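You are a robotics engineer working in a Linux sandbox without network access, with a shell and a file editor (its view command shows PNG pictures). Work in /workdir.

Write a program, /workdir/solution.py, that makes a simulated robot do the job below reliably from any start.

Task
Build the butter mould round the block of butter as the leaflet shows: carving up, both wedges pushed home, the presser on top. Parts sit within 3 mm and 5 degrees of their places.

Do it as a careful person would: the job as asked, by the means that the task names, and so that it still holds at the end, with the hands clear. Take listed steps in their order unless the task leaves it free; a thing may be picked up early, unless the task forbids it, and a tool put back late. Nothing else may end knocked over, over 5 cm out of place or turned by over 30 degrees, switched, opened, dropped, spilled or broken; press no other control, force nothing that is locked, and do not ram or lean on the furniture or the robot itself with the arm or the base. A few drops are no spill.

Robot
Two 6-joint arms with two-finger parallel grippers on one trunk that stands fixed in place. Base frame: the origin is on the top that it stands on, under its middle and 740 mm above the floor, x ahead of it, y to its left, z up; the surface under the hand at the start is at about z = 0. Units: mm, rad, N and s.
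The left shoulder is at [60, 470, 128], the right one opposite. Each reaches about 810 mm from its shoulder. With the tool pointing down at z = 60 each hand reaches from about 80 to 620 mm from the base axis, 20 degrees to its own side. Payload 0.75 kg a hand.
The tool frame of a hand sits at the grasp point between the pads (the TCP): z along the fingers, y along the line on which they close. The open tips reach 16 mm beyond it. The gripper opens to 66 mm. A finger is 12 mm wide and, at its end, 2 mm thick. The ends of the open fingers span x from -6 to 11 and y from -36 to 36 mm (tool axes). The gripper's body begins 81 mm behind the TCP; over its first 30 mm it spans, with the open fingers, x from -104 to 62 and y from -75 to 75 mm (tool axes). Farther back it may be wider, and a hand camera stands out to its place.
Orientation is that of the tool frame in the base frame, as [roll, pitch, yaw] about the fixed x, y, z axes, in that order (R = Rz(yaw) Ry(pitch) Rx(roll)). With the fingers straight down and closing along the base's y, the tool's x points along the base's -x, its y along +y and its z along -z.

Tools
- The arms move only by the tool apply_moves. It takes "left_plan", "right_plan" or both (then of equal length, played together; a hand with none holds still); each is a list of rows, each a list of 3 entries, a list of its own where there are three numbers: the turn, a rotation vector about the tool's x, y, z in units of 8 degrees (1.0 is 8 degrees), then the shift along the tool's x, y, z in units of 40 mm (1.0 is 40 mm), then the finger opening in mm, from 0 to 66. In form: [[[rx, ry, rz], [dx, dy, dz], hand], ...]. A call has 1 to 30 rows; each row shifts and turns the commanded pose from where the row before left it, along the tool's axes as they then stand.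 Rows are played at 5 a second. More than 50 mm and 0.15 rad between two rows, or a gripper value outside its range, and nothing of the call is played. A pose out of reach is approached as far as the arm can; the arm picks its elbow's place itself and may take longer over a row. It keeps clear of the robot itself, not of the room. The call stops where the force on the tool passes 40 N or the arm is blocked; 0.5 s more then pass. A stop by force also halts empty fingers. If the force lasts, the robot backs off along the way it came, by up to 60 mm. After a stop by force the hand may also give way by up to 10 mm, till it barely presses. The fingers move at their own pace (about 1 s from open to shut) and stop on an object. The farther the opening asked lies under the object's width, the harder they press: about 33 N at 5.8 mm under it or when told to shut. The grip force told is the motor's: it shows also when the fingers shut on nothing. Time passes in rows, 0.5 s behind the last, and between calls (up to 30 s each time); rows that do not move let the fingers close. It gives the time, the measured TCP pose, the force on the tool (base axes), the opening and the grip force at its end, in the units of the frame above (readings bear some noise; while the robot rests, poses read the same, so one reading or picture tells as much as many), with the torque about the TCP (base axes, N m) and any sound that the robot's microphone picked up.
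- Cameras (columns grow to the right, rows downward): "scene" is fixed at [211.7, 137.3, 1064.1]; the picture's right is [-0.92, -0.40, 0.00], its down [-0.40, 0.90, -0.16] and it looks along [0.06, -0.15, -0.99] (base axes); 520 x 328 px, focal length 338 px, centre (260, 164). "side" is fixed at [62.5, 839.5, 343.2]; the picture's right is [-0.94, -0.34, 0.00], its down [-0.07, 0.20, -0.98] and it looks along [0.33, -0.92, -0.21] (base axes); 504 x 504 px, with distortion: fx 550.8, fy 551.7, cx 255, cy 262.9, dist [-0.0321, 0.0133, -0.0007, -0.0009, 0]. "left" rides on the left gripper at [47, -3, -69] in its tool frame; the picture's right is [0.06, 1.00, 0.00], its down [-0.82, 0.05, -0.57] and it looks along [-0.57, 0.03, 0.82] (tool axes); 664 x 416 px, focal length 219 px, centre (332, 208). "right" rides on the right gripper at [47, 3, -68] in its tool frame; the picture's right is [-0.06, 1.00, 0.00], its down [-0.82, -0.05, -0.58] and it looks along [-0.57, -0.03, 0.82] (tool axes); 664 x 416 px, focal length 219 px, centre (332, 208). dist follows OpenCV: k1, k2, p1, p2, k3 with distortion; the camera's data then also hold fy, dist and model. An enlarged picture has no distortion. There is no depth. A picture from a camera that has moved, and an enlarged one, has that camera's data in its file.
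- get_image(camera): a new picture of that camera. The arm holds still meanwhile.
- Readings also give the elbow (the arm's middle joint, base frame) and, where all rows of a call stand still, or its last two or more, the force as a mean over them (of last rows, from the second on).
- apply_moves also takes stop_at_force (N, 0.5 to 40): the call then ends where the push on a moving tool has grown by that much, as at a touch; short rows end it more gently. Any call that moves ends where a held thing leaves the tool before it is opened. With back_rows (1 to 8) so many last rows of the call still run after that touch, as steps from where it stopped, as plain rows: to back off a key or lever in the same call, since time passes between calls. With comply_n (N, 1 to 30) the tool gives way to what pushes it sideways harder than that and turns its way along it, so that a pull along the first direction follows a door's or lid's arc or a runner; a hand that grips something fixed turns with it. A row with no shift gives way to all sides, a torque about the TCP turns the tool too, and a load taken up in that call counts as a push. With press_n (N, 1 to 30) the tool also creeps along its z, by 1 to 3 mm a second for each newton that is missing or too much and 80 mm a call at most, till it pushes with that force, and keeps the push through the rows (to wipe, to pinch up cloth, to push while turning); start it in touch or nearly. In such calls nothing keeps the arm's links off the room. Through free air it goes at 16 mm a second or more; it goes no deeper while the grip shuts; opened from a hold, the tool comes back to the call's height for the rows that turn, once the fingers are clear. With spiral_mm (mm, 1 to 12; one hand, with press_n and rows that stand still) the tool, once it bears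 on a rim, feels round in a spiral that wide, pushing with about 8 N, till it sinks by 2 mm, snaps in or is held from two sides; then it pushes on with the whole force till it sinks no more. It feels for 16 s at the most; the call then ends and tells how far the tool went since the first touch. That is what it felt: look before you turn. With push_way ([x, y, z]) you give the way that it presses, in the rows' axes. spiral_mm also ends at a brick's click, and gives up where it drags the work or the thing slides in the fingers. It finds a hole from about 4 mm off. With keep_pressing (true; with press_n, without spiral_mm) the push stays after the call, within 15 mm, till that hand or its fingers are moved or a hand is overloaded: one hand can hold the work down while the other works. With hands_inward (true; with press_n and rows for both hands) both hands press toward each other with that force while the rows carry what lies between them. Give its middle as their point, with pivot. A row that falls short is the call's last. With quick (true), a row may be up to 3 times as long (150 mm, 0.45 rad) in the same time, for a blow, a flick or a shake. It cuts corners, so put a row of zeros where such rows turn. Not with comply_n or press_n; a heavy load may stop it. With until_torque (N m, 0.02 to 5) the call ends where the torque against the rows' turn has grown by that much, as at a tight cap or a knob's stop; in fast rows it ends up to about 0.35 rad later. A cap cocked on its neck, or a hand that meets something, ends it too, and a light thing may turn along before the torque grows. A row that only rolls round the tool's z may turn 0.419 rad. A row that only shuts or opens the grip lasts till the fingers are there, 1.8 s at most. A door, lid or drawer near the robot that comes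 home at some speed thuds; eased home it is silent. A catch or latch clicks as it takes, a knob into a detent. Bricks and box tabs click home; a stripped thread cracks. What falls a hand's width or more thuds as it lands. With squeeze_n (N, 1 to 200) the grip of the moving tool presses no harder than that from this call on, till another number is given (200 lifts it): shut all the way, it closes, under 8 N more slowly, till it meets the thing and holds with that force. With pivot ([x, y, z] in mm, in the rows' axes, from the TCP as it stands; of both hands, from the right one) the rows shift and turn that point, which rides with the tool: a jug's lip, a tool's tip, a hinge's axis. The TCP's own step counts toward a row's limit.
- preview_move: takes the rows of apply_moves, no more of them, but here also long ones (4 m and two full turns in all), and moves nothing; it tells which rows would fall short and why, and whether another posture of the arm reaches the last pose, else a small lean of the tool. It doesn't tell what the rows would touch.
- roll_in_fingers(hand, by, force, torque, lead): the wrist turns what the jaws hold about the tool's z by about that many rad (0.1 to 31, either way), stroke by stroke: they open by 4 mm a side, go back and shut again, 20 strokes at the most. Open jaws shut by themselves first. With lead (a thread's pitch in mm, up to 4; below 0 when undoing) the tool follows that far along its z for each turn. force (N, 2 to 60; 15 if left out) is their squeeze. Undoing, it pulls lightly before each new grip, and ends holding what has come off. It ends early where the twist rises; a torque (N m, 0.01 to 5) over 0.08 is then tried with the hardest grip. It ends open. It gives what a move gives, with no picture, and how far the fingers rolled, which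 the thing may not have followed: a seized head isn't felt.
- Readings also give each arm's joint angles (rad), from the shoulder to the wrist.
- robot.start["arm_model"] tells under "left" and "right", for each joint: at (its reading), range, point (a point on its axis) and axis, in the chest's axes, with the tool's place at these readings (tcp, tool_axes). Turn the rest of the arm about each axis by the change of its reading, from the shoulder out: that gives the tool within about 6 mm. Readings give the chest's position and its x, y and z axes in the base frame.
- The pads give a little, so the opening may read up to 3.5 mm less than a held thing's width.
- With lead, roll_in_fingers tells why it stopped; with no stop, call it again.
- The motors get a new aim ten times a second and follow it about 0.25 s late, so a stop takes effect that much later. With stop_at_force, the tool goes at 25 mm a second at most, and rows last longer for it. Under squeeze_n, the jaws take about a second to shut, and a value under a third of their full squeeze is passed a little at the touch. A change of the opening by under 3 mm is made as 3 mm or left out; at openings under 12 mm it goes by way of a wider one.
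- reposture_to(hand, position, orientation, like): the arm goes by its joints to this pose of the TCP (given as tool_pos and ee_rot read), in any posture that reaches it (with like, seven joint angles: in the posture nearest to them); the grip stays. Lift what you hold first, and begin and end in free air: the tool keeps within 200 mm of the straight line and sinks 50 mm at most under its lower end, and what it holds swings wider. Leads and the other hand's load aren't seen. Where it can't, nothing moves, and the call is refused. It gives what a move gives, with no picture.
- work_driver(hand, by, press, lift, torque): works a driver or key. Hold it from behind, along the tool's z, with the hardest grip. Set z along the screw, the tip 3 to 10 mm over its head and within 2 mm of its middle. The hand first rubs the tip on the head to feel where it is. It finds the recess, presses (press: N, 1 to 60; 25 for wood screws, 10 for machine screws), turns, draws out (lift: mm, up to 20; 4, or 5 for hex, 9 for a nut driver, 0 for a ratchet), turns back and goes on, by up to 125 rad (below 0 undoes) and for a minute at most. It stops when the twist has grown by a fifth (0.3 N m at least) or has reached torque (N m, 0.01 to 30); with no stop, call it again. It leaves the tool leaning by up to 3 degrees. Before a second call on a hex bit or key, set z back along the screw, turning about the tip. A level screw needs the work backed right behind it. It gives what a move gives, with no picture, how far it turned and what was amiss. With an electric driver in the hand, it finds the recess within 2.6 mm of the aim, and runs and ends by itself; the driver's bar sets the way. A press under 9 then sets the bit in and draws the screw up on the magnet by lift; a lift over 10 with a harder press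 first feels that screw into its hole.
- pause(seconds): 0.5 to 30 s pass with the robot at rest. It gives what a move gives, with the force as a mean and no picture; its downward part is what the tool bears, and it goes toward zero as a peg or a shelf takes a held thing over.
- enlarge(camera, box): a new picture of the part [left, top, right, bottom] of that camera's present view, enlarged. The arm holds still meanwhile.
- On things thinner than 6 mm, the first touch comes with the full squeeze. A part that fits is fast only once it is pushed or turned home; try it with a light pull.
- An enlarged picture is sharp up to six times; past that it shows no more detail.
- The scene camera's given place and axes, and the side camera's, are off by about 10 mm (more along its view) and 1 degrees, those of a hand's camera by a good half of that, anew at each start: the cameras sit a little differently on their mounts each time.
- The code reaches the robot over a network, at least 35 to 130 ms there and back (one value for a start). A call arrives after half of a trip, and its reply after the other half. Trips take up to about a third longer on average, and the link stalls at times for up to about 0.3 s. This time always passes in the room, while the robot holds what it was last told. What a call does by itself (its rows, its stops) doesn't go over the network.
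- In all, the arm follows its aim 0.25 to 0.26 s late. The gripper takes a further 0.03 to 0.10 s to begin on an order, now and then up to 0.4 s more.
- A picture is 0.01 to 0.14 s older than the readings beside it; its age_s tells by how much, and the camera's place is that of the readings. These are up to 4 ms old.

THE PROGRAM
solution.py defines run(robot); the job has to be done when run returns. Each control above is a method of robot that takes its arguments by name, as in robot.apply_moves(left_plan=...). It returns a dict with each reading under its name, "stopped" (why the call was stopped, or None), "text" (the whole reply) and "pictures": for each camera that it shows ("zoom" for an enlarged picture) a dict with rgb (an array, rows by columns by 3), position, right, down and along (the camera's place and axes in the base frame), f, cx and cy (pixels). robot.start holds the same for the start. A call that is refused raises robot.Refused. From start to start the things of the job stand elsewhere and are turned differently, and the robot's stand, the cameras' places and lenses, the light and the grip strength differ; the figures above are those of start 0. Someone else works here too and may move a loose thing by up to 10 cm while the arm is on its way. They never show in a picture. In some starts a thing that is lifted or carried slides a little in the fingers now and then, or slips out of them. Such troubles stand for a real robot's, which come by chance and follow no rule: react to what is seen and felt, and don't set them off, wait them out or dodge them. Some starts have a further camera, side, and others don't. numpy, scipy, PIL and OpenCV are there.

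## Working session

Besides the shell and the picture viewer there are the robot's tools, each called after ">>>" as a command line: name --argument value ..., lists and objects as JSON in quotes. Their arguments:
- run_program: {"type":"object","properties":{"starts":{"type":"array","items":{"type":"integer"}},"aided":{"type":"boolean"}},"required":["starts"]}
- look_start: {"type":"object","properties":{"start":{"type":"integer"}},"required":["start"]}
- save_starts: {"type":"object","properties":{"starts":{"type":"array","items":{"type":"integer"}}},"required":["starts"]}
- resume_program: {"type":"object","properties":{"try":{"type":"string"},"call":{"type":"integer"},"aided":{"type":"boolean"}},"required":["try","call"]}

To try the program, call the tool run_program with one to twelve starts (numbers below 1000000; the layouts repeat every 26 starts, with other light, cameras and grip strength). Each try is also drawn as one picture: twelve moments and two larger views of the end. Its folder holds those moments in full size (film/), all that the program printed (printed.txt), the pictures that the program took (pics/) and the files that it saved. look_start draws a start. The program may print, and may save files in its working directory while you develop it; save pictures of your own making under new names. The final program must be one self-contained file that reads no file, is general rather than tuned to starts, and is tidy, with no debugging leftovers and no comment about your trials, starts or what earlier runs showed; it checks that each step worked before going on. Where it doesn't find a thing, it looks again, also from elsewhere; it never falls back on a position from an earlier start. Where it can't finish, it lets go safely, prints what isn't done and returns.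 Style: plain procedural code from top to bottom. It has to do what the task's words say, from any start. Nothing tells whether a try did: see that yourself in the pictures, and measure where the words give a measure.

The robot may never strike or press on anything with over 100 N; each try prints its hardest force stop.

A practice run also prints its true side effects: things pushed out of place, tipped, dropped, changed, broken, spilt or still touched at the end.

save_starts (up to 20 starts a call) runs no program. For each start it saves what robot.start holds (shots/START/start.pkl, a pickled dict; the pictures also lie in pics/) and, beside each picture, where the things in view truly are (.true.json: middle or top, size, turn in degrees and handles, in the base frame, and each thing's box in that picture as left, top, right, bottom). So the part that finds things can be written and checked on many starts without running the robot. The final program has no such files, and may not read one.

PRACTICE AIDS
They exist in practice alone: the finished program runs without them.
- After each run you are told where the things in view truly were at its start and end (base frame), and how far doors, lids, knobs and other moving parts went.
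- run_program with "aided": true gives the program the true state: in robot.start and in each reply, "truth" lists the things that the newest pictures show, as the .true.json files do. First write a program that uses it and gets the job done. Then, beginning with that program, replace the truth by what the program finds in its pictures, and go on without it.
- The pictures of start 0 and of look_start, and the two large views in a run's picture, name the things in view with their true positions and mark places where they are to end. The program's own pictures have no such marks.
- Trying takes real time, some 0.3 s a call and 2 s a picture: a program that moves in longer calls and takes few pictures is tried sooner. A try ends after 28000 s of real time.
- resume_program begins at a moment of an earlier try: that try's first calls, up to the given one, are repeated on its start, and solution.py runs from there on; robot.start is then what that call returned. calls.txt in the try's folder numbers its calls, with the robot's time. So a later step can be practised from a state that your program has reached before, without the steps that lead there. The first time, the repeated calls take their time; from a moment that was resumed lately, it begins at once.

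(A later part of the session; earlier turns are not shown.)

```bash
cd /workdir && cat src/80_work.py
```

```text
# ---------------------------------------------------------------- the work

def travel_to(hand, tool):
    q = reach(hand, tool)
    if q is None:
        raise Trouble(f'the {hand} hand cannot reach that far')
    travel(hand, q)


def settle(hand):
    drive(hand, [ARM[hand]['aim']] * 2)


def let_go(hand, room=4):
    """Open the jaws a little and draw the hand back."""
    ARM[hand]['load'] = None
    set_fingers(hand, opening_for(ARM[hand]['grasp'], room), squeeze_n=200)
    settle(hand)
    push_to(hand, backed(world(hand), 30), 6)


def close_in(hand, part, grasp):
    """Bring the open jaws round a part, looking as they come. They don't sweep sideways after one that has moved."""
    points = thing_points(part, world(part))[None]
    under = [name for name in ('bed', 'long rack', 'short rack', 'wedge rack')
             if part in FALLEN and base_of(part) == part and distance_to(thing_boxes([name]), points)[0] < 20]
    for doubt, distance in ((25, 22), (4, 7), (4, 0)):
        seen = look([hand], part, doubt, *under[:1])
        goal = backed(world(part) @ grasp['pose'], distance)
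        if not seen or norm((inv(world(hand)) @ goal)[:2, 3]) > max(doubt, 12):
            raise Trouble(f'the {kind(part)} is not where it was')
        go_to(hand, goal)
        if apart(world(hand), goal)[0] > 4.5:
            raise Trouble(f'the {hand} hand cannot get to the {kind(part)}')


def take_hold(hand, part, grasp):
    """Bring the hand to a part and shut the jaws on it. If that fails, the hand draws back."""
    arm, opening = ARM[hand], opening_for(grasp, grasp.get('room', 11))
    set_fingers(hand, opening)
    travel_to(hand, backed(world(part) @ grasp['pose'], 55))
    arm['grasp'], outside = grasp, world(hand)
    try:
        close_in(hand, part, grasp)
        set_fingers(hand, 0, squeeze_n=PARTS[kind(part)]['squeeze'])
        settle(hand)
        if not holds(hand):
            raise Trouble(f'the {hand} hand did not get hold of the {kind(part)}')
    except Trouble:
        TRIED.append((hand, part, grasp['pose']))
        set_fingers(hand, opening, squeeze_n=200)
        push_to(hand, backed(world(hand), max((inv(outside) @ world(hand))[2, 3], 0)))
        if base_of(part) not in HANDS and (part in FALLEN or sum(part in each[:2] for each in TRIED) > 1):
            lose(part)
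        raise
    miss = to_steps(inv(PAD) @ inv(world(hand)) @ world(part) @ grasp['pose'] @ PAD)
    hold_at(hand, part, world(hand) @ PAD @ from_steps(miss * (1, 0, 1, 0.5, 1, 0)) @ inv(grasp['pose'] @ PAD))
    arm.update(load=part, mishaps=0)


def pick_up(hand, part, grasp):
    park(OTHER[hand])
    NODES[part]['origin'] = world(part)
    take_hold(hand, part, grasp)
    push_to(hand, shift(z=grasp['lift']) @ aimed(hand), 5)
    if grasp['rough']:
        settle(hand)
        see_hang(hand)


def hand_over(taker, part, grasp, meeting):
    giver = OTHER[taker]
    park(taker)
    travel_to(giver, meeting @ inv(in_hand(giver)))
    if ARM[giver]['grasp']['rough']:
        see_hang(giver)
    take_hold(taker, part, grasp)
    let_go(giver)
    park(giver)


def misfit(part, place):
    """How far the corners of a part's foot are from a place on the bed: sideways and upward, at most."""
    foot = foot_of(part)
    error = carry(inv(world('bed')) @ world(part), foot) - carry(place, foot)
    return norm(error[:, :2], axis=1).max(), abs(error[:, 2]).max()


def over_seat(seat, height):
    """The place so high over a seat. Above the boards it follows the way that they lean."""
    boards = [name for name in SEATED if kind(name) == 'side board']
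    sway = np.zeros(3)
    if len(boards) == 2 and seat[2, 3] + height > 90:
        sway = np.mean([((NODES[name]['pose'] - NODES[name]['home']) @ (0, 0, 85, 1))[:3] for name in boards], 0)
    return shift(*sway[:2]) @ seat @ shift(z=height)


def tool_for(hand, place):
    return world('bed') @ place @ inv(in_hand(hand))


def watch(hands, part, doubt=0):
    if not look(hands, part, doubt, 'bed'):
        raise Trouble(f'the {kind(part)} and the mould do not look as expected')


def line_up(hand, hands, part, seat, height):
    slack = PARTS[kind(part)]['slack']
    for _ in range(5):
        go_to(hand, tool_for(hand, over_seat(seat, height)), 6, 0.8 * slack)
        watch(hands, part)
        sideways, upward = misfit(part, over_seat(seat, height))
        if sideways < slack and upward < 2.5:
            return


def lower(hand, goal, lag=5):
    """Let the load down to a goal in short stages, keeping it in line. Returns False where it lags by so many mm."""
    for stage in between(aimed(hand), goal, 8, 1):
        for _ in range(3):
            stopped = push_to(hand, stage, 3)
            points, miss = miss_of(hand, stage)
            if stopped or miss[:, 2].mean() > lag:
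                return False
            if norm(miss[:, :2], axis=1).max() < 1.6 or not allow_for(hand, points, miss * (1, 1, 0)):
                break
    return True


def wiggle(hand, goal, size):
    """Feel round the line to a goal with a light push, so that a part that rests on a rim finds its way in."""
    grasp, path = inv(in_hand(hand)), []
    centre = shift(z=world(hand)[2, 3] - goal[2, 3] - 4) @ goal @ in_hand(hand)
    for angle in np.linspace(0, 4 * np.pi, 20):
        radius = size * np.sin(angle / 4) ** 0.5
        path.append(reach(hand, centre @ shift(radius * np.cos(angle), radius * np.sin(angle))
                          @ rot_z(0.006 * radius * np.sin(1.5 * angle)) @ grasp))
    drive(hand, [q for q in path if q is not None])


def work_down(hand, part, goal):
    """Lower a part to a goal. Where it rests on a rim or sticks, wiggle it for as long as that gets it further."""
    heights = []
    while not lower(hand, goal, 5 if len(heights) < 2 else 9):
        if heights and world(hand)[2, 3] > heights[-1] - 3:
            return False
        heights.append(world(hand)[2, 3])
        wiggle(hand, goal, 2 if kind(part) == 'side board' else 3.5)
    return True


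def lift_out(hand):
    """Draw a hand's load straight up out of the mould, as far as the arm reaches."""
    part = ARM[hand]['load']
    place, how = inv(world('bed')) @ world(part), PARTS[kind(part)]
    rise = how['seats'][0][2, 3] + how['hover'] - place[2, 3]
    if norm(place[:2, 3]) < 130 and rise > 0:
        path = (reach(hand, tool) for tool in between(world(hand), shift(z=rise) @ world(hand), 5, 1))
        drive(hand, list(itertools.takewhile(lambda q: q is not None, path)))


def sits(part, seat, slack=2.5):
    """Whether a part is down on its seat. The mould guides all parts but the butter, which may be off by the slack."""
    rise = carry(inv(world('bed') @ seat) @ world(part), foot_of(part))[:, 2]
    sideways, upward = {'butter': (slack, 2.3), 'wedge': (9, 3.3)}.get(kind(part), (5, 2.3))
    return misfit(part, seat)[0] < sideways and -5 < rise.min() and rise.max() < upward


def push_home(hand, hands, wedge):
    """Push a wedge down firmly: the arm gives like a spring, with about a newton for each millimetre."""
    push_to(hand, shift(z=-16) @ aimed(hand), 2.5)
    settle(hand)
    push_to(hand, world(hand), 3)
    watch(hands, wedge)


def butter_towards(seat):
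    """How far the butter has strayed from the middle of the bed towards a side board's seat."""
    return (inv(world('bed')) @ world('butter'))[1, 3] * np.sign(seat[1, 3])


def nudge_butter(hand, hands, board, seat):
    """Where the butter has strayed towards a side board, lean that board against it till it is back in the middle."""
    upright = aimed(hand)
    for lean in (0.035, 0.05, 0.065, 0.08):
        if butter_towards(seat) > 1.3:
            push_to(hand, tool_for(hand, seat @ shift(z=3) @ rot_x(lean) @ shift(z=-5)), 2)
            watch(hands, board)
    push_to(hand, upright, 2)


def leave_in(hand, hands, part, seat):
    """Finish a part that is down on its seat, ease off the push, let go and see that it stays."""
    if kind(part) == 'wedge':
        push_home(hand, hands, part)
    if kind(part) == 'side board':
        nudge_butter(hand, hands, part, seat)
    if aimed(hand)[2, 3] < world(hand)[2, 3] - 1.5:
        push_to(hand, shift(z=-1) @ world(hand), 3)
    attach(part, 'bed')
    NODES[part]['home'] = seat
    let_go(hand)
    watch(hands, part)
    if not sits(part, seat):
        raise Trouble(f'the {kind(part)} does not sit right')
    SEATED[part] = seat


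def post_lookout(hand, part, seat):
    """Send the other hand to where it sees a held part and its seat, and look. Returns the hands that watch."""
    lookout, hands = plan_lookout(hand, part, seat, in_hand(hand)), [hand]
    if lookout is not None:
        set_fingers(OTHER[hand], 66)
        travel(OTHER[hand], lookout)
        hands.append(OTHER[hand])
    watch(hands, part, 25)
    return hands


def set_in(hand, part, seat):
    """Carry the part to the mould and lower it into its seat while the other hand watches."""
    how = PARTS[kind(part)]
    travel_to(hand, tool_for(hand, over_seat(seat, how['hover'])))
    hands = post_lookout(hand, part, seat)
    jaws = carry(tool_for(hand, seat), jaw_points(ARM[hand]['gap']))
    if distance_to(thing_boxes(things('bed')), jaws[None])[0] < -0.5:
        raise Trouble(f'the {kind(part)} is so held that the fingers would not fit into the mould')
    for again in range(5):
        for upper, under in zip(how['entry'], [*how['entry'][1:], -how['press']]):
            if again and under > misfit(part, seat)[1] + 2:
                continue
            line_up(hand, hands, part, seat, upper)
            if not work_down(hand, part, tool_for(hand, over_seat(seat, under))):
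                break
        watch(hands, part)
        if sits(part, seat, 1.2 + 0.25 * again):
            leave_in(hand, hands, part, seat)
            return
        push_to(hand, shift(z=3) @ world(hand), 3)
    raise Trouble(f'the {kind(part)} does not go into its place')


def best_taking(part):
    """The free hand and the grasp with which a part is taken most easily."""
    choices = [(hand, grasp) for hand in HANDS if not ARM[hand]['load'] for grasp in takings(hand, part)]
    return min(choices, key=lambda choice: choice[1]['cost'], default=(None, None))


def centre_butter():
    """If one side board has pushed the butter aside, take hold of the other one to push it back."""
    board = max(('side board 1', 'side board 2'), key=lambda name: butter_towards(SEATED[name]))
    if butter_towards(SEATED[board]) > 2:
        hand, grasp = best_taking(board)
        if hand:
            seat = SEATED.pop(board)
            park(OTHER[hand])
            take_hold(hand, board, grasp)
            leave_in(hand, post_lookout(hand, board, seat), board, seat)


def put_down(hand):
    """Set a hand's load down on a free spot of the table, as upright as it will go, so that it topples that way."""
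    lift_out(hand)
    part, grasp, boxes = ARM[hand]['load'], ARM[hand]['grasp'], surroundings(hand)
    axes = world(part)[:3, :3]
    up = axes[:, 2] * (np.sign(axes[2, 2]) if part == 'butter' else 1)
    righting, best = Rotation.align_vectors([(0, 0, 1)], [up])[0].as_rotvec(), (-1.5, None)
    for share in (0,) if by_pin(hand) else (1, 0.8, 0.6, 0):
        tilt = from_steps(np.r_[0, 0, 0, share * righting]) @ frame(axes)
        lowest = thing_points(part, tilt)[:, 2].min()
        for x, y, turn in itertools.product(range(140, 540, 50), range(-400, 401, 50), np.radians(range(0, 360, 45))):
            pose = shift(x, y, -lowest) @ rot_z(turn) @ tilt
            cost = -min(distance_to(boxes, thing_points(part, pose)[None])[0], 70) / 10
            if cost < best[0]:
                tool, opening = pose @ inv(in_hand(hand)), opening_for(grasp, 11)
                if carry(tool, jaw_points(opening))[:, 2].min() > 1:
                    cost += strain(hand, [tool, backed(tool, 30), shift(z=50) @ tool], opening, boxes)
                    best = min(best, (cost, tool), key=lambda pair: pair[0])
        if best[1] is not None:
            travel_to(hand, shift(z=50) @ best[1])
            break
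    lower(hand, shift(z=-3 - corners_of([part])[:, 2].min()) @ world(hand))
    attach(part, None)
    FALLEN.add(part)
    let_go(hand, 11)
    if share < 1 or ARM[hand]['mishaps'] > 2:
        lose(part)


def take_aside(part):
    """Take a part from where it is and set it down on a free spot."""
    if base_of(part) not in HANDS:
        hand, grasp = best_taking(part)
        if not hand:
            lose(part)
            raise Trouble(f'neither hand can take the {kind(part)}')
        pick_up(hand, part, grasp)
    put_down(base_of(part))


def clear_mould():
    """Take the side boards off the mould again, so that the butter can be set anew."""
    for board in sorted(('side board 1', 'side board 2'), key=lambda name: -middle_of(name)[2]):
        if base_of(board) in HANDS or base_of(board) != 'long rack' and apart(world(board), world('bed'))[0] < 110:
            SEATED.pop(board, None)
            take_aside(board)


def bring(sort):
    """Bring one more part of this kind to its seat, or at least into a better position for that."""
    if sort == 'butter':
        clear_mould()
    parts = [name for name in NODES if kind(name) == sort and name not in SEATED]
    first = [name for name in parts if base_of(name) in HANDS + ('bed',)] or FALLEN.intersection(parts) or parts
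    stuck = any(arm['load'] and arm['mishaps'] > 2 for arm in ARM.values())
    plan = not stuck and plan_carry(first, free_seats(sort))
    if not plan:
        take_aside(min(first))
        return
    hand, part = plan['hand'], plan['part']
    if base_of(part) not in HANDS:
        grasp = plan.get('giving', plan['grasp'])
        pick_up(OTHER[hand] if 'giving' in plan else hand, part, grasp)
        if grasp['rough']:
            return
    if 'giving' in plan:
        hand_over(hand, part, plan['grasp'], plan['meeting'])
    if plan['seat'] is not None:
        set_in(hand, part, plan['seat'])
    if sort == 'side board' and not free_seats(sort):
        centre_butter()


def butter_has_shifted():
    """Have the free hands look whether the butter still sits where it was set."""
    hands = []
    for hand in HANDS:
        postures = [] if ARM[hand]['load'] else list(lookouts(hand, middle_of('butter'), surroundings(hand)))
        if postures:
            travel(hand, min(postures, key=lambda q: norm(q - PARKED)))
            hands.append(hand)
    return (hands and look(hands, 'bed', 25)
            and not (look(hands, 'butter', 0) and misfit('butter', SEATED['butter'])[0] < 3))


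def check_load(hand):
    """See how a hand's load sits. Butter that has swung between the jaws would soon fall, so it is set down."""
    ARM[hand]['mishaps'] += 1
    if ARM[hand]['grasp']['rough'] or not look([hand], ARM[hand]['load'], 0):
        see_hang(hand)
        if ARM[hand]['load'] == 'butter':
            put_down(hand)


def recover(sort):
    """After trouble: draw the hands back, and look at the table again."""
    for hand in HANDS:
        if ARM[hand]['load']:
            lift_out(hand)
            check_load(hand)
        elif ARM[hand]['opening'] == 0:
            set_fingers(hand, opening_for(ARM[hand]['grasp'], 7), squeeze_n=200)
            push_to(hand, shift(z=40) @ aimed(hand))
    if 'slab' not in NODES:
        put('slab', None, NOWHERE)
    survey(['bed'] + [base_of(name) for name in NODES if kind(name) == sort])
    if sort == 'side board' and butter_has_shifted():
        del SEATED['butter']


def steps_left():
    return [sort for sort in PARTS if free_seats(sort)]


def works(action, *arguments):
    """Do something and tell whether it worked."""
    try:
        action(*arguments)
    except (Trouble, ValueError, LINK['robot'].Refused) as trouble:
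        print('Trouble:', trouble)
        return False
    return True


def build(fine):
    """Go through the leaflet's steps; a step that goes wrong is looked at and begun again."""
    rounds = []
    while steps_left() and rounds.count(steps_left()[0]) < 14:
        rounds.append(steps_left()[0])
        fine = (fine and not LOST or works(recover, steps_left()[0])) and works(bring, steps_left()[0])


def run(robot):
    wake(robot)
    for name, contents in STOCK.items():
        put(name, None, NOWHERE)
        for part, pose in contents.items():
            put(part, name, pose)
    for hand in HANDS:
        works(find_mount, hand)
    build(works(survey, [name for name in STOCK if name != 'leaflet'], True))
    for hand in HANDS:
        if ARM[hand]['load']:
            works(put_down, hand)
        works(park, hand)
    print('Not done: ' + ', '.join(steps_left()) if steps_left() else 'Done: the mould is built.')
```

View /workdir/runs/061_start358/film.png

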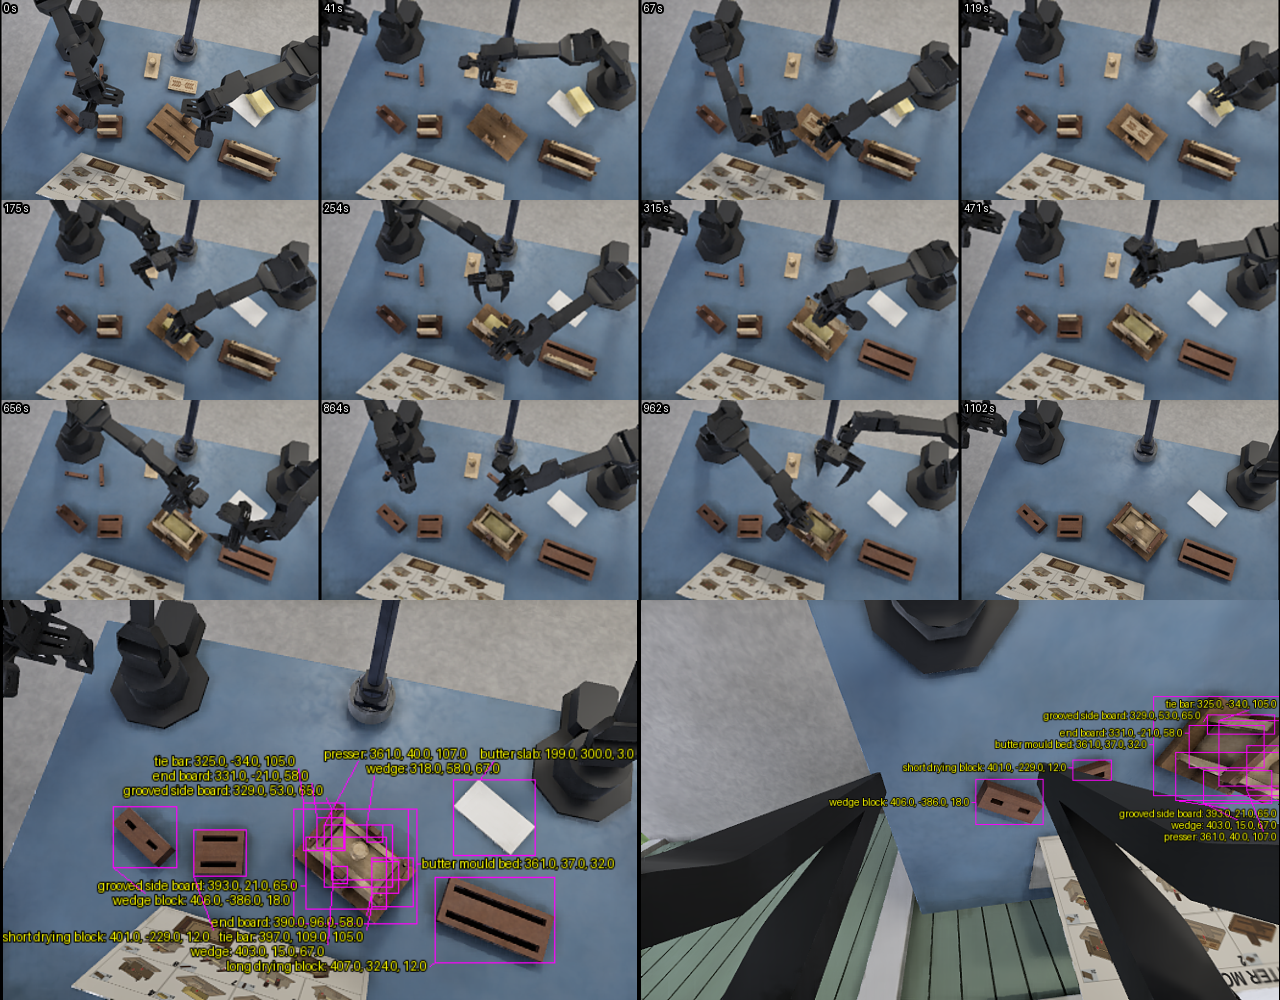

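```bash
cd /workdir && cat src/10_base.py src/20_shapes.py
```

```text
"""Build the butter mould round the block of butter, in the leaflet's order.

Every thing is a small solid model. The cameras fit these models to the edges in their
pictures, which tells where things lie and where the hands truly are. One hand carries
a part, the other one watches, and the last millimetres are found by touch.
Units are mm and rad; a pose is a 4 x 4 matrix.
"""
import itertools

import cv2
import numpy as np
from scipy.linalg import block_diag
from scipy.spatial.transform import Rotation

inv = np.linalg.inv
norm = np.linalg.norm
RANDOM = np.random.default_rng(0)


# ---------------------------------------------------------------- poses

def frame(axes, origin=(0, 0, 0)):
    pose = np.eye(4)
    pose[:3, :3] = axes
    pose[:3, 3] = origin
    return pose


def shift(x=0, y=0, z=0):
    return np.array([[1, 0, 0, x], [0, 1, 0, y], [0, 0, 1, z], [0, 0, 0, 1.0]])


def rot_x(angle):
    c, s = np.cos(angle), np.sin(angle)
    return np.array([[1, 0, 0, 0], [0, c, -s, 0], [0, s, c, 0], [0, 0, 0, 1]])


def rot_y(angle):
    c, s = np.cos(angle), np.sin(angle)
    return np.array([[c, 0, s, 0], [0, 1, 0, 0], [-s, 0, c, 0], [0, 0, 0, 1]])


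def rot_z(angle):
    c, s = np.cos(angle), np.sin(angle)
    return np.array([[c, -s, 0, 0], [s, c, 0, 0], [0, 0, 1, 0], [0, 0, 0, 1]])


HALF_TURN = rot_z(np.pi)


def from_steps(steps):
    """The pose that a shift and a rotation vector (six numbers) lead to."""
    return frame(Rotation.from_rotvec(steps[3:]).as_matrix(), steps[:3])


def to_steps(pose):
    return np.r_[pose[:3, 3], Rotation.from_matrix(pose[:3, :3]).as_rotvec()]


def carry(pose, points):
    return points @ pose[:3, :3].T + pose[:3, 3]


def apart(a, b):
    """Distance and angle between two poses."""
    steps = to_steps(inv(a) @ b)
    return norm(steps[:3]), norm(steps[3:])


def between(a, b, mm, rad):
    """Evenly spaced poses from a (left out) to b."""
    steps = to_steps(inv(a) @ b)
    count = int(max(norm(steps[:3]) / mm, norm(steps[3:]) / rad)) + 1
    return [a @ from_steps(steps * k / count) for k in range(1, count + 1)]


def heading(pose):
    return np.arctan2(pose[1, 0], pose[0, 0])


# ---------------------------------------------------------------- the arms' geometry

HANDS = ('left', 'right')
OTHER = {'left': 'right', 'right': 'left'}
SENSE = {'left': -1, 'right': 1}
SHOULDER = {'left': np.array([60, 470, 128.0]), 'right': np.array([60, -470, 128.0])}
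UPPER_ARM, FOREARM, WRIST_TO_TOOL = np.array([60, 0, 300.0]), 300, 200
JOINT_LOW = np.array([-1.9, -1.7, 0.3, -2.6, 0.3, -3.02])
JOINT_HIGH = np.array([1.9, 1.18, 2.9, 2.6, 2.15, 3.02])


def arm_links(hand, q):
    """Elbow, wrist and tool pose for the six joint angles q."""
    sense = SENSE[hand]
    upper = rot_z(sense * q[0]) @ rot_y(q[1])
    lower = upper @ rot_y(q[2])
    elbow = SHOULDER[hand] + upper[:3, :3] @ UPPER_ARM
    wrist = elbow + FOREARM * lower[:3, 2]
    tool = lower @ rot_z(sense * q[3]) @ rot_y(q[4]) @ rot_z(sense * q[5])
    tool[:3, 3] = wrist + WRIST_TO_TOOL * tool[:3, 2]
    return elbow, wrist, tool


def tool_at(hand, q):
    return arm_links(hand, q)[2]


def joints_for(hand, tool):
    """Joint angles for a tool pose, elbow up; None where it is out of reach."""
    sense, upper = SENSE[hand], norm(UPPER_ARM)
    x, y, z = tool[:3, 3] - WRIST_TO_TOOL * tool[:3, 2] - SHOULDER[hand]
    cos = (x * x + y * y + z * z - upper ** 2 - FOREARM ** 2) / (2 * upper * FOREARM)
    if abs(cos) > 1:
        return None
    bend, crook = np.arccos(cos), np.arctan2(UPPER_ARM[0], UPPER_ARM[2])
    lean = np.arctan2(np.hypot(x, y), z) - np.arctan2(FOREARM * np.sin(bend), upper + FOREARM * cos)
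    swing = np.arctan2(y, x)
    m = (rot_z(swing) @ rot_y(lean + bend)).T @ tool
    return np.array([sense * swing, lean - crook, bend + crook, sense * np.arctan2(m[1, 2], m[0, 2]),
                     np.arccos(np.clip(m[2, 2], -1, 1)), sense * np.arctan2(m[2, 1], -m[2, 0])])


# ---------------------------------------------------------------- models of the things

COLOUR = {'table': (110, 128, 148), 'oak': (145, 112, 84), 'beech': (190, 164, 130), 'walnut': (88, 63, 52),
          'pin': (130, 100, 72), 'butter': (240, 223, 164), 'paper': (198, 184, 168), 'white': (214, 208, 203),
          'black': (45, 45, 45), 'hole': (33, 22, 18)}


def oblong(x0, x1, y0, y1, z):
    return np.array([[x0, y0, z], [x1, y0, z], [x1, y1, z], [x0, y1, z]], float)


def loft(low, high, stuff):
    """The convex solid between two outlines: its faces, edges and enclosing ball."""
    corners = np.r_[low, high]
    middle = corners.mean(0)
    low_next, high_next = np.roll(low, -1, 0), np.roll(high, -1, 0)
    lids = [np.cross(ring[1] - ring[0], ring[2] - ring[1]) for ring in (low, high)]
    normals = np.r_[np.cross(high_next - low, high - low_next), lids]
    on_face = np.r_[low, low[:1], high[:1]]
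    normals *= (np.sign(np.sum(normals * (on_face - middle), 1)) / norm(normals, axis=1))[:, None]
    edges = np.stack([np.r_[low, high, low], np.r_[low_next, high_next, high]], 1)
    return dict(normals=normals, offsets=np.sum(normals * on_face, 1), edges=edges, middle=middle,
                radius=norm(corners - middle, axis=1).max(), stuff=stuff)


def block(x0, x1, y0, y1, z0, z1, stuff):
    return loft(oblong(x0, x1, y0, y1, z0), oblong(x0, x1, y0, y1, z1), stuff)


def bevelled_foot(x, y):
    return loft(oblong(2.3 - x, x - 2.3, 2.3 - y, y - 2.3, 0), oblong(-x, x, -y, y, 4.5), 'beech')


def turned(x, outline, stuff, sides=12):
    """A round piece standing at x, from a list of (radius, height)."""
    angle = np.arange(sides) * 2 * np.pi / sides
    rings = [np.c_[x + r * np.cos(angle), r * np.sin(angle), np.full(sides, z)] for r, z in outline]
    return [loft(low, high, stuff) for low, high in zip(rings, rings[1:])]


def rounded(x, y, height, radius, stuff):
    """A block with all its edges rounded off."""
    arc = np.radians([15, 45, 75])
    out, up = np.array([np.cos(arc), np.sin(arc)]) / np.cos(arc[0])
    rings = []
    for wide, z in zip(np.r_[out[::-1], out], np.r_[radius * (1 - up[::-1]), height - radius * (1 - up)]):
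        ring = np.c_[x + radius * (wide * out - 1), y + radius * (wide * up - 1), np.full(3, z)]
        ring = np.r_[ring, ring[::-1] * (-1, 1, 1)]
        rings.append(np.r_[ring, ring * (-1, -1, 1)])
    return [loft(low, high, stuff) for low, high in zip(rings, rings[1:])]


def butter(width):
    """The butter, which is narrower while it is gripped."""
    return rounded(56, width / 2, 44, 4.2, 'butter')


def rack(x, y, height, slot):
    """A block with two dark slots in its top."""
    return [block(-x, x, -y, y, 0, height, 'walnut')] + mirrored([block(*slot, 8, height + 0.02, 'hole')], -1, -1)


def mirrored(solids, x, y):
    """The solids together with their image under x -> x * sign, y -> y * sign."""
    signs = np.array([x, y, 1.0])
    return solids + [dict(solid, **{key: solid[key] * signs for key in ('normals', 'edges', 'middle')})
                     for solid in solids]


BED_QUARTER = [block(90.35, 105, 29.7, 42.3, 0, 18, 'oak'), block(13, 20, 44, 66, 18, 60, 'oak'),
               loft(oblong(13, 20, 44, 66, 60), oblong(15, 20, 44, 66, 64), 'oak')]
BED_HALF = mirrored(BED_QUARTER, -1, 1) + turned(35, [(4, 18), (4, 24), (2.75, 26)], 'beech') + [
    block(-105, 105, 42.3, 66, 0, 18, 'oak'), block(-90.35, 90.35, 29.7, 42.3, 0, 12, 'oak'),
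    loft(oblong(-13, 13, 48, 66, 18), oblong(-13, 13, 53, 66, 60), 'oak'),
    loft(oblong(-13, 13, 53, 66, 60), oblong(-13, 13, 56, 66, 64), 'oak')]
SIDE_END = [block(70.4, 90, -6, 6, 4.5, 85, 'beech'), block(59.6, 70.4, -1, 6, 4.5, 85, 'beech')] + turned(
    80.3, [(3.5, 85), (3.5, 103), (2.25, 105)], 'pin')
WEDGE_OUTLINES = [oblong(-x, x, -y, y, z)
                  for x, y, z in ((10, 3, 0), (12, 3.23, 4), (12, 6.5, 60), (12, 6.5, 95), (10, 4.5, 97))]

# Each model has its origin in the middle of its foot, x along its length and z up.
SOLIDS = {
    'bed': [block(-105, 105, -29.7, 29.7, 0, 18, 'oak')] + mirrored(BED_HALF, -1, -1),
    'plate': [block(-59, 59, -29, 29, 0, 15, 'beech')],
    'butter': butter(53),
    'side board': [block(-59.6, 59.6, -6, 6, 4.5, 85, 'beech'), bevelled_foot(90, 6)] + mirrored(SIDE_END, -1, 1),
    'end board': [block(-34.5, 34.5, -5, 5, 4.5, 79, 'beech'), bevelled_foot(34.5, 5)],
    'wedge': [loft(low, high, 'walnut') for low, high in zip(WEDGE_OUTLINES, WEDGE_OUTLINES[1:])],
    'tie bar': [block(-50, 50, -8, 8, 0, 15, 'walnut')]
    + mirrored(turned(36, [(4.3, -0.02), (4.3, 15.02)], 'hole'), -1, 1),
    'presser': [block(-58.5, 58.5, -29, 29, 0, 12, 'beech')]
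    + turned(0, [(11, 12), (11, 38), (16.2, 41), (16.2, 55), (11.2, 60)], 'beech', 16),
    'leaflet': [loft(oblong(-210, 210, -96.7, -96.6, 5.5), oblong(-210, 210, 56, 56.1, 264), 'paper')],
    'slab': [block(-75, 75, -42, 42, 0, 6, 'white')],
    'long rack': rack(103.5, 45, 24, (-90.8, 90.8, 19.3, 32.7)),
    'short rack': rack(47.5, 44, 24, (-35.3, 35.3, 20.3, 31.7)),
    'wedge rack': rack(62, 23, 36, (18.2, 43.8, -5.2, 5.2)),
}

# Plain boxes round each thing, to keep clear of.
BOXES = {
    'bed': [(-105, 105, -66, 66, 0, 18), (-20, 20, 44, 66, 0, 64), (-20, 20, -66, -44, 0, 64),
            (-39, 39, -4, 4, 0, 26)],
    'side board': [(-90, 90, -6, 6, 0, 85), (76.8, 83.8, -3.5, 3.5, 85, 105), (-83.8, -76.8, -3.5, 3.5, 85, 105)],
    'presser': [(-58.5, 58.5, -29, 29, 0, 12), (-11, 11, -11, 11, 12, 38), (-16, 16, -16, 16, 38, 60)],
    'leaflet': [(-210, 210, 21 * step - 96, 96, 0, 38 * step + 38) for step in range(7)],
}
for key, solids in SOLIDS.items():
    corners = np.concatenate([solid['edges'][:, 0] for solid in solids])
    BOXES.setdefault(key, [tuple(np.c_[corners.min(0), corners.max(0)].ravel())])

# A hand, in the tool's axes. A finger is a row of outlines, measured from its own jaw.
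PAD = shift(3.5, 0, 13)
FINGER_OUTLINES = [oblong(-1.5, 8.4, -0.15, 1.45, 16), oblong(-16.55, 16.55, 4.06, 19.6, -25),
                   oblong(-27, 27, 7, 30, -58), oblong(-22, 22, 7, 30, -81)]
FINGER = [loft(FINGER_OUTLINES[1], FINGER_OUTLINES[0], 'black'),
          dict(loft(FINGER_OUTLINES[2], FINGER_OUTLINES[1], 'black'), edges=np.zeros((0, 2, 3)))]
GRIPPER_BOXES = [(-30, 25, -75, 75, -112, -81), (38, 64, -14, 14, -108, -76), (-45, 30, -32, 32, -230, -112),
                 (-108, -45, -26, 26, -162, -105)]
GRIPPER = [block(*box, 'black') for box in GRIPPER_BOXES]


# ---------------------------------------------------------------- the picture of the world

# Each node is a thing, a hand or a camera, with its pose in its parent (None: the robot's base).
NODES = {}
NOWHERE = shift(z=-2000) @ rot_z(-np.pi / 2)


def kind(name):
    return name.rstrip(' 12')


def put(name, parent, pose, solids=None):
    if solids is None:
        solids = SOLIDS.get(kind(name), ())
    NODES[name] = dict(parent=parent, pose=pose, home=pose, origin=NOWHERE, solids=solids)


def world(name):
    if name is None:
        return np.eye(4)
    return world(NODES[name]['parent']) @ NODES[name]['pose']


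def attach(name, parent, pose=None):
    """Let a node ride with another one, from where it is or from the given place in the world."""
    NODES[name].update(pose=inv(world(parent)) @ (world(name) if pose is None else pose), parent=parent)


def move_node(name, pose):
    attach(name, NODES[name]['parent'], pose)


def set_poses(poses):
    for name, pose in poses.items():
        NODES[name]['pose'] = pose


def rides_on(name, carrier):
    while name is not None and name != carrier:
        name = NODES[name]['parent']
    return name is not None


def things(carrier=None):
    """The things on the table, or a carrier with the things that ride on it."""
    if carrier is not None:
        return [name for name in NODES if kind(name) in BOXES and rides_on(name, carrier)]
    return [name for name in NODES if kind(name) in BOXES and not any(rides_on(name, hand) for hand in HANDS)]


def corners_of(names):
    return np.concatenate([carry(world(name), np.array(list(itertools.product(box[:2], box[2:4], box[4:]))))
                           for name in names for box in BOXES[kind(name)]])


def own_middle(name):
    return np.reshape(BOXES[kind(name)][0], (3, 2)).mean(1)


def middle_of(name):
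    return carry(world(name), own_middle(name))


def foot_of(name):
    return oblong(*BOXES[kind(name)][0][:4], 0)
```

```bash
cd /workdir && cat dev/dbg.py | head -120; ls runs/059_start336; tail -30 runs/059_start336/printed.txt | cut -c1-220
```

```text
# ---- development only
import pickle as _pickle, time as _time
np.set_printoptions(precision=1, suppress=True, linewidth=200)
_TRAIL=[]; _TRUTH=[None]; _N=[0]; VERB=[1]; _CALL=[0]; _REC=[]; _PICS=[]; _LAST=[None]; _LASTP=[None]; DK=[1]
import builtins as _b
_say=_b.print; _LOG=[None]
def print(*a,**k):
    if _LOG[0]:
        _say(*a,file=_LOG[0],flush=True)
        if str(a[0]).strip().startswith(('Trouble','TROUBLE','GAVE','STOP','SOUND','Not done','Done')): _say('c%d'%_CALL[0],' '.join(map(str,a))[:130])
    else: _say(*a,**k)
def dump(sights, tag, k=1.5):
    ims=[]
    for view,names in sights:
        m=view.get('marks') or edge_marks(view,names)
        im=cv2.resize(np.clip(view['rgb'][...,::-1]*1.2,0,255).astype(np.uint8),None,fx=k,fy=k,interpolation=cv2.INTER_CUBIC)
        if len(m['node']):
            for i,p in enumerate(project(view,marks_in_world(m))[0]):
                good='good' not in m or m['good'][i]
                cv2.circle(im,(int((p[0]*k-0.5)*16),int((p[1]*k-0.5)*16)),18,(0,255,0) if good else (0,0,255),-1,cv2.LINE_AA,4)
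        ims.append(im)
    H=max(i.shape[0] for i in ims)
    cv2.imwrite(f'd{_N[0]:03d}{tag}.jpg',np.hstack([np.pad(i,((0,H-i.shape[0]),(0,0),(0,0))) for i in ims]))
def fmt(T):
    s=to_steps(T); return '[%.1f %.1f %.1f|%.1f %.1f %.1f]'%(*s[:3],*np.degrees(s[3:]))
TRUE={'butter mould bed':'bed','carved wheat plate':'plate','block of cold butter':'butter','grooved side board':'side board','end board':'end board','wedge':'wedge','tie bar':'tie bar','presser':'presser','wedge block':'wedge rack','short drying block':'short rack','long drying block':'long rack'}
def from_truth(truth):
    cnt={}
    for t in truth:
        k=TRUE.get(t['name'])
        if not k: continue
        cnt[k]=cnt.get(k,0)+1
        name=k+' %d'%cnt[k] if k in('side board','end board','wedge','tie bar') else k
        put(name,None,shift(t['centre'][0],t['centre'][1],t['foot_top_z'][0])@rot_z(np.radians(t['yaw']+90*(k in('end board','tie bar')))))
def rack_truth():
    for n in list(NODES):
        r={'side board':'long rack','end board':'short rack','wedge':'wedge rack'}.get(kind(n))
        if r and r in NODES: attach(n,r); NODES[n]['home']=NODES[n]['pose']
def snapshot():
    return dict(WHOLE={h:dict(v,rgb=v['rgb'].shape,marks=None) for h,v in WHOLE.items()},nodes={n:{k:v for k,v in d.items() if k!='solids'} for n,d in NODES.items()},ARM={h:dict(ARM[h]) for h in HANDS},SEATED=dict(SEATED),LOST=dict(LOST),FALLEN=set(FALLEN),call=_CALL[0])
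def restore_state(s):
    WHOLE.update({h:dict(v,rgb=np.zeros(v['rgb'],np.float32)) for h,v in s.get('WHOLE',{}).items()})
    LOST.clear(); FALLEN.clear(); FALLEN.update(s.get('FALLEN',())); NODES.clear(); SEATED.clear(); SEATED.update(s['SEATED'])
    for h in HANDS: ARM[h].update(errors=np.zeros(9),spread=np.diag([0.015, 0.02, 0.02, 0.04, 0.04, 0.04, 5, 5, 1]) ** 2); ARM[h].update(s['ARM'][h])
    for h in HANDS:
        if 'width' in ARM[h] and 'grasp' not in ARM[h]: ARM[h]['grasp']=dict(width=ARM[h]['width'],rough=False)
    for n,d in s['nodes'].items():
        put(n,None,None,GRIPPER if n in HANDS else FINGER if n.endswith('finger 1') else mirrored(FINGER,1,-1)[len(FINGER):] if n.endswith('finger 2') else None); NODES[n].update(d)
    if isinstance(s.get('LOST'),dict): LOST.update(s['LOST'])
    else:
        for p in s.get('LOST',[]): o=s['ORIGIN'][p]; NODES[p]['origin']=world(o['parent'])@o['pose']; lose(p)
class _Robot:
    def __init__(s,r): s.r=r; s.start=r.start; s.Refused=r.Refused
    def __getattr__(s,n):
        def call(**k):
            rep=getattr(s.r,n)(**k); _CALL[0]+=1
            if n in('enlarge','get_image'):
                p=rep['pictures']['zoom' if n=='enlarge' else k['camera']]; _PICS.append({a:b for a,b in p.items() if a!='rgb'})
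            for key in rep:
                if 'sound' in key or 'hear' in key: print('  SOUND',_CALL[0],rep[key])
            if n=='apply_moves':
                _TRAIL.append((_CALL[0],rep['t'],{h:(rep[h+'_tool_pos'],rep[h+'_finger_gap']) for h in HANDS}))
                for key in rep:
                    if 'out of reach' in key: print('  SHORT',_CALL[0],key[:5],str(rep[key])[-110:])
            if 'truth' in rep and n in('enlarge','get_image'): _TRUTH[0]=(_CALL[0],rep['truth'])
            if rep.get('stopped'): print('  STOP',_CALL[0],rep['stopped'],'|',rep['text'][:200].replace('\n',' '))
            return rep
        return call
_fit=fit; _FITS=[]
def fit(sights,free,*a,**k):
    r=_fit(sights,free,*a,**k)
    if len(free)==1 and 'camera' not in str(free) and list(free)[0] not in HANDS: return r
    _FITS.append((r,[v['share'] for v,_ in sights])); _LAST[0]=sights; _LASTP[0]={n:d['pose'] for n,d in NODES.items()}; return r
_look=look
def true_pose_of(snap,h): return snap['nodes'][h]['pose']
def look(hands,name,doubt,also=None):
    snap=snapshot(); n=len(_PICS); _FITS.clear(); r=_look(hands,name,doubt,also)
    if VERB[0]:
        _REC.append(dict(n=_N[0],state=snap,args=(hands,name,doubt,also),pics=_PICS[n:],after=snapshot()))
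        print('  look%03d c%d'%(_N[0],_CALL[0]),'' if r else 'FAILED',' / '.join('%.2f v'%f[name]+','.join('%.2f'%x for x in v) for f,v in _FITS),*[h[0]+fmt(inv(true_pose_of(snap,h))@world(h)) for h in hands if doubt>5],*['g'+fmt(inv(PAD)@NODES[h+' grip']['pose']) for h in HANDS if ARM[h]['load'] and doubt>5],'go',*_log); _log.clear()
        now={n:d['pose'] for n,d in NODES.items()}; set_poses(_LASTP[0]); dump(_LAST[0],'',DK[0]); set_poses(now); _N[0]+=1
    return r
_misfit=misfit
def misfit(part,seat):
    r=_misfit(part,seat); print('      misfit %.1f %.1f'%r,fmt(inv(seat)@inv(world('bed'))@world(part))); return r
_push_to=push_to; _log=[]
def push_to(hand,goal,*a,**k):
    r=_push_to(hand,goal,*a,**k); m=miss_of(hand,goal)[1]; _log.append('%.1f%+.0f'%(norm(m[:,:2],axis=1).max(),m[:,2].mean())); return r
_wiggle=wiggle
def wiggle(hand,*a):
    print('    WIGGLE',ARM[hand]['force'],'at',len(_log)); _wiggle(hand,*a)
_towards=butter_towards
def butter_towards(seat):
    r=_towards(seat)
    if r>1.3: print('      towards %.1f'%r)
    return r
_find_route=find_route
def find_route(hand,goal):
    t=_time.time(); r=_find_route(hand,goal)
    if r is None or _time.time()-t>3:
        print('  ROUTE',hand,r and len(r),'%.1fs'%(_time.time()-t)); _pickle.dump((snapshot(),hand,goal),open('route%03d.pkl'%_CALL[0],'wb'))
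    return r
_plan_carry=plan_carry
def gfmt(g):
    T=g['pose']@PAD; return 'at%s z%s x%s'%(T[:3,3].round(),T[:3,2].round(2),T[:3,0].round(1))
def plan_carry(parts,seats):
    if VERB[0]: _pickle.dump(snapshot(),open('state%03d.pkl'%_CALL[0],'wb'))
    t=_time.time(); p=_plan_carry(parts,seats)
    if not p:
        if parts: print('PLAN c%d'%_CALL[0],'none for',parts,'%.0fs'%(_time.time()-t))
        return p
    print('PLAN c%d'%_CALL[0],p['part'],p['hand'],'%.1f'%p['cost'],gfmt(p['grasp']),*(('FROM',gfmt(p['giving']),fmt(p['meeting'])) if 'giving' in p else ()),'%.0fs'%(_time.time()-t)); return p
_search=search
def search(view,wanted):
    r=_search(view,wanted)
    if wanted and VERB[0]: print('SEARCH',view['camera'],len(wanted),'missing',r,*[(n,fmt(world(n))) for n in wanted if len(wanted)<5 and n not in r])
    return r
_recover=recover
calls.txt
d000.jpg
d001.jpg
d002.jpg
d003.jpg
d004.jpg
d005.jpg
d006.jpg
d007.jpg
d008.jpg
d009.jpg
d010.jpg
d011.jpg
d012.jpg
d013.jpg
d014.jpg
d015.jpg
d016.jpg
d017.jpg
d018.jpg
d019.jpg
d020.jpg
d021.jpg
d022.jpg
d023.jpg
d024.jpg
d025.jpg
d026.jpg
d027.jpg
d028.jpg
d029.jpg
d030.jpg
d031.jpg
d032.jpg
d033.jpg
d034.jpg
d035.jpg
d036.jpg
d037.jpg
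d038.jpg
d039.jpg
d040.jpg
d041.jpg
d042.jpg
d043.jpg
d044.jpg
d045.jpg
d046.jpg
d047.jpg
d048.jpg
d049.jpg
d050.jpg
d051.jpg
d052.jpg
d053.jpg
d054.jpg
d055.jpg
d056.jpg
d057.jpg
d058.jpg
d059.jpg
d060.jpg
d061.jpg
d062.jpg
d063.jpg
d064.jpg
d065.jpg
d066.jpg
d067.jpg
d068.jpg
d069.jpg
d070.jpg
d071.jpg
d072.jpg
d073.jpg
d074.jpg
d075.jpg
d076.jpg
d077.jpg
d078.jpg
d079.jpg
d080.jpg
d081.jpg
d082.jpg
d083.jpg
d084.jpg
d085.jpg
d086.jpg
d087.jpg
d088.jpg
d089.jpg
d090.jpg
d091.jpg
d092.jpg
d093.jpg
d094.jpg
d095.jpg
d096.jpg
d097.jpg
d098.jpg
d099.jpg
film
film.png
locate071.pkl
locate097.pkl
locate112.pkl
locate138.pkl
locate153.pkl
locate179.pkl
locate194.pkl
locate218.pkl
locate233.pkl
locate258.pkl
locate411.pkl
locate434.pkl
log.txt
looks.pkl
pics
printed.txt
solution.py
state028.pkl
state042.pkl
state258.pkl
state277.pkl
state292.pkl
state325.pkl
state370.pkl
state383.pkl
state440.pkl
state496.pkl
state550.pkl
state602.pkl
state645.pkl
state697.pkl
state751.pkl
state804.pkl
state846.pkl
c42   STOP 42 stopped in row 7 (left hand): the held thing left the tool; the commanded pose is now the measured one | t: 49.2 left_to
c42 Trouble: the plate slipped out of the left hand
c277 Trouble: the plate and the mould do not look as expected
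c383   STOP 383 stopped in row 8 (left hand): the held thing left the tool; the commanded pose is now the measured one | t: 605.6 left_
c383 Trouble: the side board slipped out of the left hand
c895 Done: the mould is built.
real 1394 s, cpu 194 s seated 11 looks 100
```

```bash
cd /workdir && sed -n 1,110p src/70_plan.py
```

```text
# ---------------------------------------------------------------- how the parts go together

# For each kind of part, in the leaflet's order:
#   seats    its places on the bed
#   hover    the height over the seat at which it is clear of the whole mould
#   entry    heights over the seat at which it is lined up on its way down
#   slack    how well it has to be lined up
#   press    how far below its seat the hand aims
#   grips    (places along it, heights, turns of the jaws, width between them)
#   squeeze  the grip force
PARTS = {
    'plate': dict(seats=[shift(z=18)], hover=58, entry=(11,), slack=1.2, press=3, squeeze=200,
                  grips=[((0, 15, 30, 42), (8,), (0,), 58)]),
    'butter': dict(seats=[shift(z=33)], hover=45, entry=(5,), slack=1.4, press=0.5, squeeze=5.5,
                   grips=[((0, 6, 12), (33, 24), (0,), 53)]),
    'side board': dict(seats=[turn @ shift(y=36, z=12) for turn in (np.eye(4), HALF_TURN)], hover=105, entry=(70, 10),
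                       slack=1.6, press=3, squeeze=200, grips=[((0, 22, 44), (72, 76), (0,), 12)]),
    'end board': dict(seats=[shift(x=x, z=18) @ rot_z(np.pi / 2) for x in (-65, 65)], hover=110, entry=(83,),
                      slack=1.5, press=3, squeeze=200, grips=[((0, 11, 22), (68, 72), (0,), 10)]),
    'wedge': dict(seats=[turn @ shift(y=45, z=18.3) @ rot_x(-0.058) for turn in (np.eye(4), HALF_TURN)], hover=100,
                  entry=(83, 49), slack=1.8, press=3, squeeze=200,
                  grips=[((0,), (87, 58), (0,), 13), ((0,), (87, 50), (90,), 24)]),
    'tie bar': dict(seats=[shift(x=x, z=97) @ rot_z(np.pi / 2) for x in (-80.3, 80.3)], hover=42, entry=(23,),
                    slack=1.2, press=3, squeeze=200, grips=[((0, 12, 24, 38), (8,), (0,), 16)]),
    'presser': dict(seats=[shift(z=77)], hover=55, entry=(23,), slack=0.8, press=0, squeeze=200,
                    grips=[((0,), (47,), (0, 45, 90, 135), 32)]),
}
# The parts that are known to sit right, each with its seat.
SEATED = {}
# The grasps that have been tried: (hand, part, the tool's pose in the part's axes).
TRIED = []


def free_seats(sort):
    return [seat for seat in PARTS[sort]['seats'] if all(apart(seat, taken)[0] > 1 for taken in SEATED.values())]


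def ways_round(part, seat):
    """A side board has its grooves inward; every other part fits both ways round."""
    return [seat] if kind(part) == 'side board' else [seat, seat @ HALF_TURN]


def staleness(hand, part, pose):
    """A cost for being like a grasp that has led to nothing before."""
    return sum(1.5 * np.exp(-(apart(tried, pose)[1] / 0.3) ** 2) for *who, tried in TRIED if who == [hand, part])


def grasps(hand, part):
    """The ways to hold a part, with the tool's pose in the part's axes, the most natural first."""
    found, soft = [], part == 'butter'
    for places, heights, turns, width in PARTS[kind(part)]['grips']:
        places = sorted({sign * place for place in places for sign in (-1, 1)})
        for place, height, turn, flip, lean, cant in itertools.product(
                places, heights, turns, (0, 180), range(-50, 51, 10), range(-12, 13, 6) if soft else [0]):
            pose = shift(x=place, z=height) @ rot_z(np.radians(turn + flip)) @ rot_y(np.radians(lean))
            pose = pose @ rot_x(np.pi + np.radians(cant)) @ inv(PAD)
            cost = (lean / 35) ** 2 + (place / (7 if soft else 45)) ** 2
            cost += abs(heights[0] - height) / 20 + abs(cant) / 8
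            found.append(dict(pose=pose, width=width, cost=cost + staleness(hand, part, pose), rough=False))
    return sorted(found, key=lambda grasp: grasp['cost'])


def rough_grasps(hand, part):
    """Ways to take a fallen part by whatever of it can be reached, to hand it over or to set it down anew."""
    pose, middle, found = world(part), middle_of(part), []
    for box, axis, flip in itertools.product(BOXES[kind(part)], range(3), (1, -1)):
        low, size = np.array(box[::2]), np.ptp(np.reshape(box, (3, 2)), axis=1)
        closing = flip * pose[:3, axis]
        if size[axis] > 58 or abs(closing[2]) > 0.95:
            continue
        level = np.cross((0, 0, 1), closing) / norm(closing[:2])
        down = frame(np.c_[level, closing, np.cross(level, closing)])
        places = [[extent / 2] if k == axis or extent < 26 else np.linspace(10, extent - 10, int(extent / 55) * 2 + 3)
                  for k, extent in enumerate(size)]
        for spot, lean in itertools.product(carry(pose, low + list(itertools.product(*places))), range(-75, 76, 15)):
            tool = inv(pose) @ shift(*spot) @ down @ rot_y(np.radians(lean)) @ inv(PAD)
            lever = norm((spot - middle)[:2]) / (10 if part == 'butter' else 60)
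            cost = 1 + (lean / 35) ** 2 + (closing[2] / 0.6) ** 2 + lever ** 2
            found.append(dict(pose=tool, width=size[axis], cost=cost + staleness(hand, part, tool), rough=True))
    return found


def cheapest(plans):
    return min(filter(None, plans), key=lambda plan: plan['cost'], default=None)


def opening_for(grasp, room):
    return min(66, grasp['width'] + 2 * room)


def strain(hand, tools, opening, boxes):
    """How awkward these tool poses are for the arm: near its limits or near things. Infinite if impossible."""
    path = [reach(hand, tool) for tool in tools]
    if any(q is None for q in path) or np.ptp(path, axis=0).max() > 1.2:
        return np.inf
    stretch = min(q[2] for q in path)
    limit = min(np.minimum(JOINT_HIGH - q, q - JOINT_LOW).min() for q in path)
    if stretch < 0.5 or limit < 0.07:
        return np.inf
    room = min(clearance(hand, path, jaw_points(opening), boxes, False).min() + 2,
               clearance(hand, path, BODY_POINTS, boxes).min() - 8)
    if room < 2:
        return np.inf
    shortfalls = np.array([(12 - room) / 8, (4 - room) / 0.7, (0.95 - stretch) / 0.28, (0.2 - limit) / 0.15])
    return np.sum(np.maximum(shortfalls, 0) ** 2)


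def backed(tool, distance):
```

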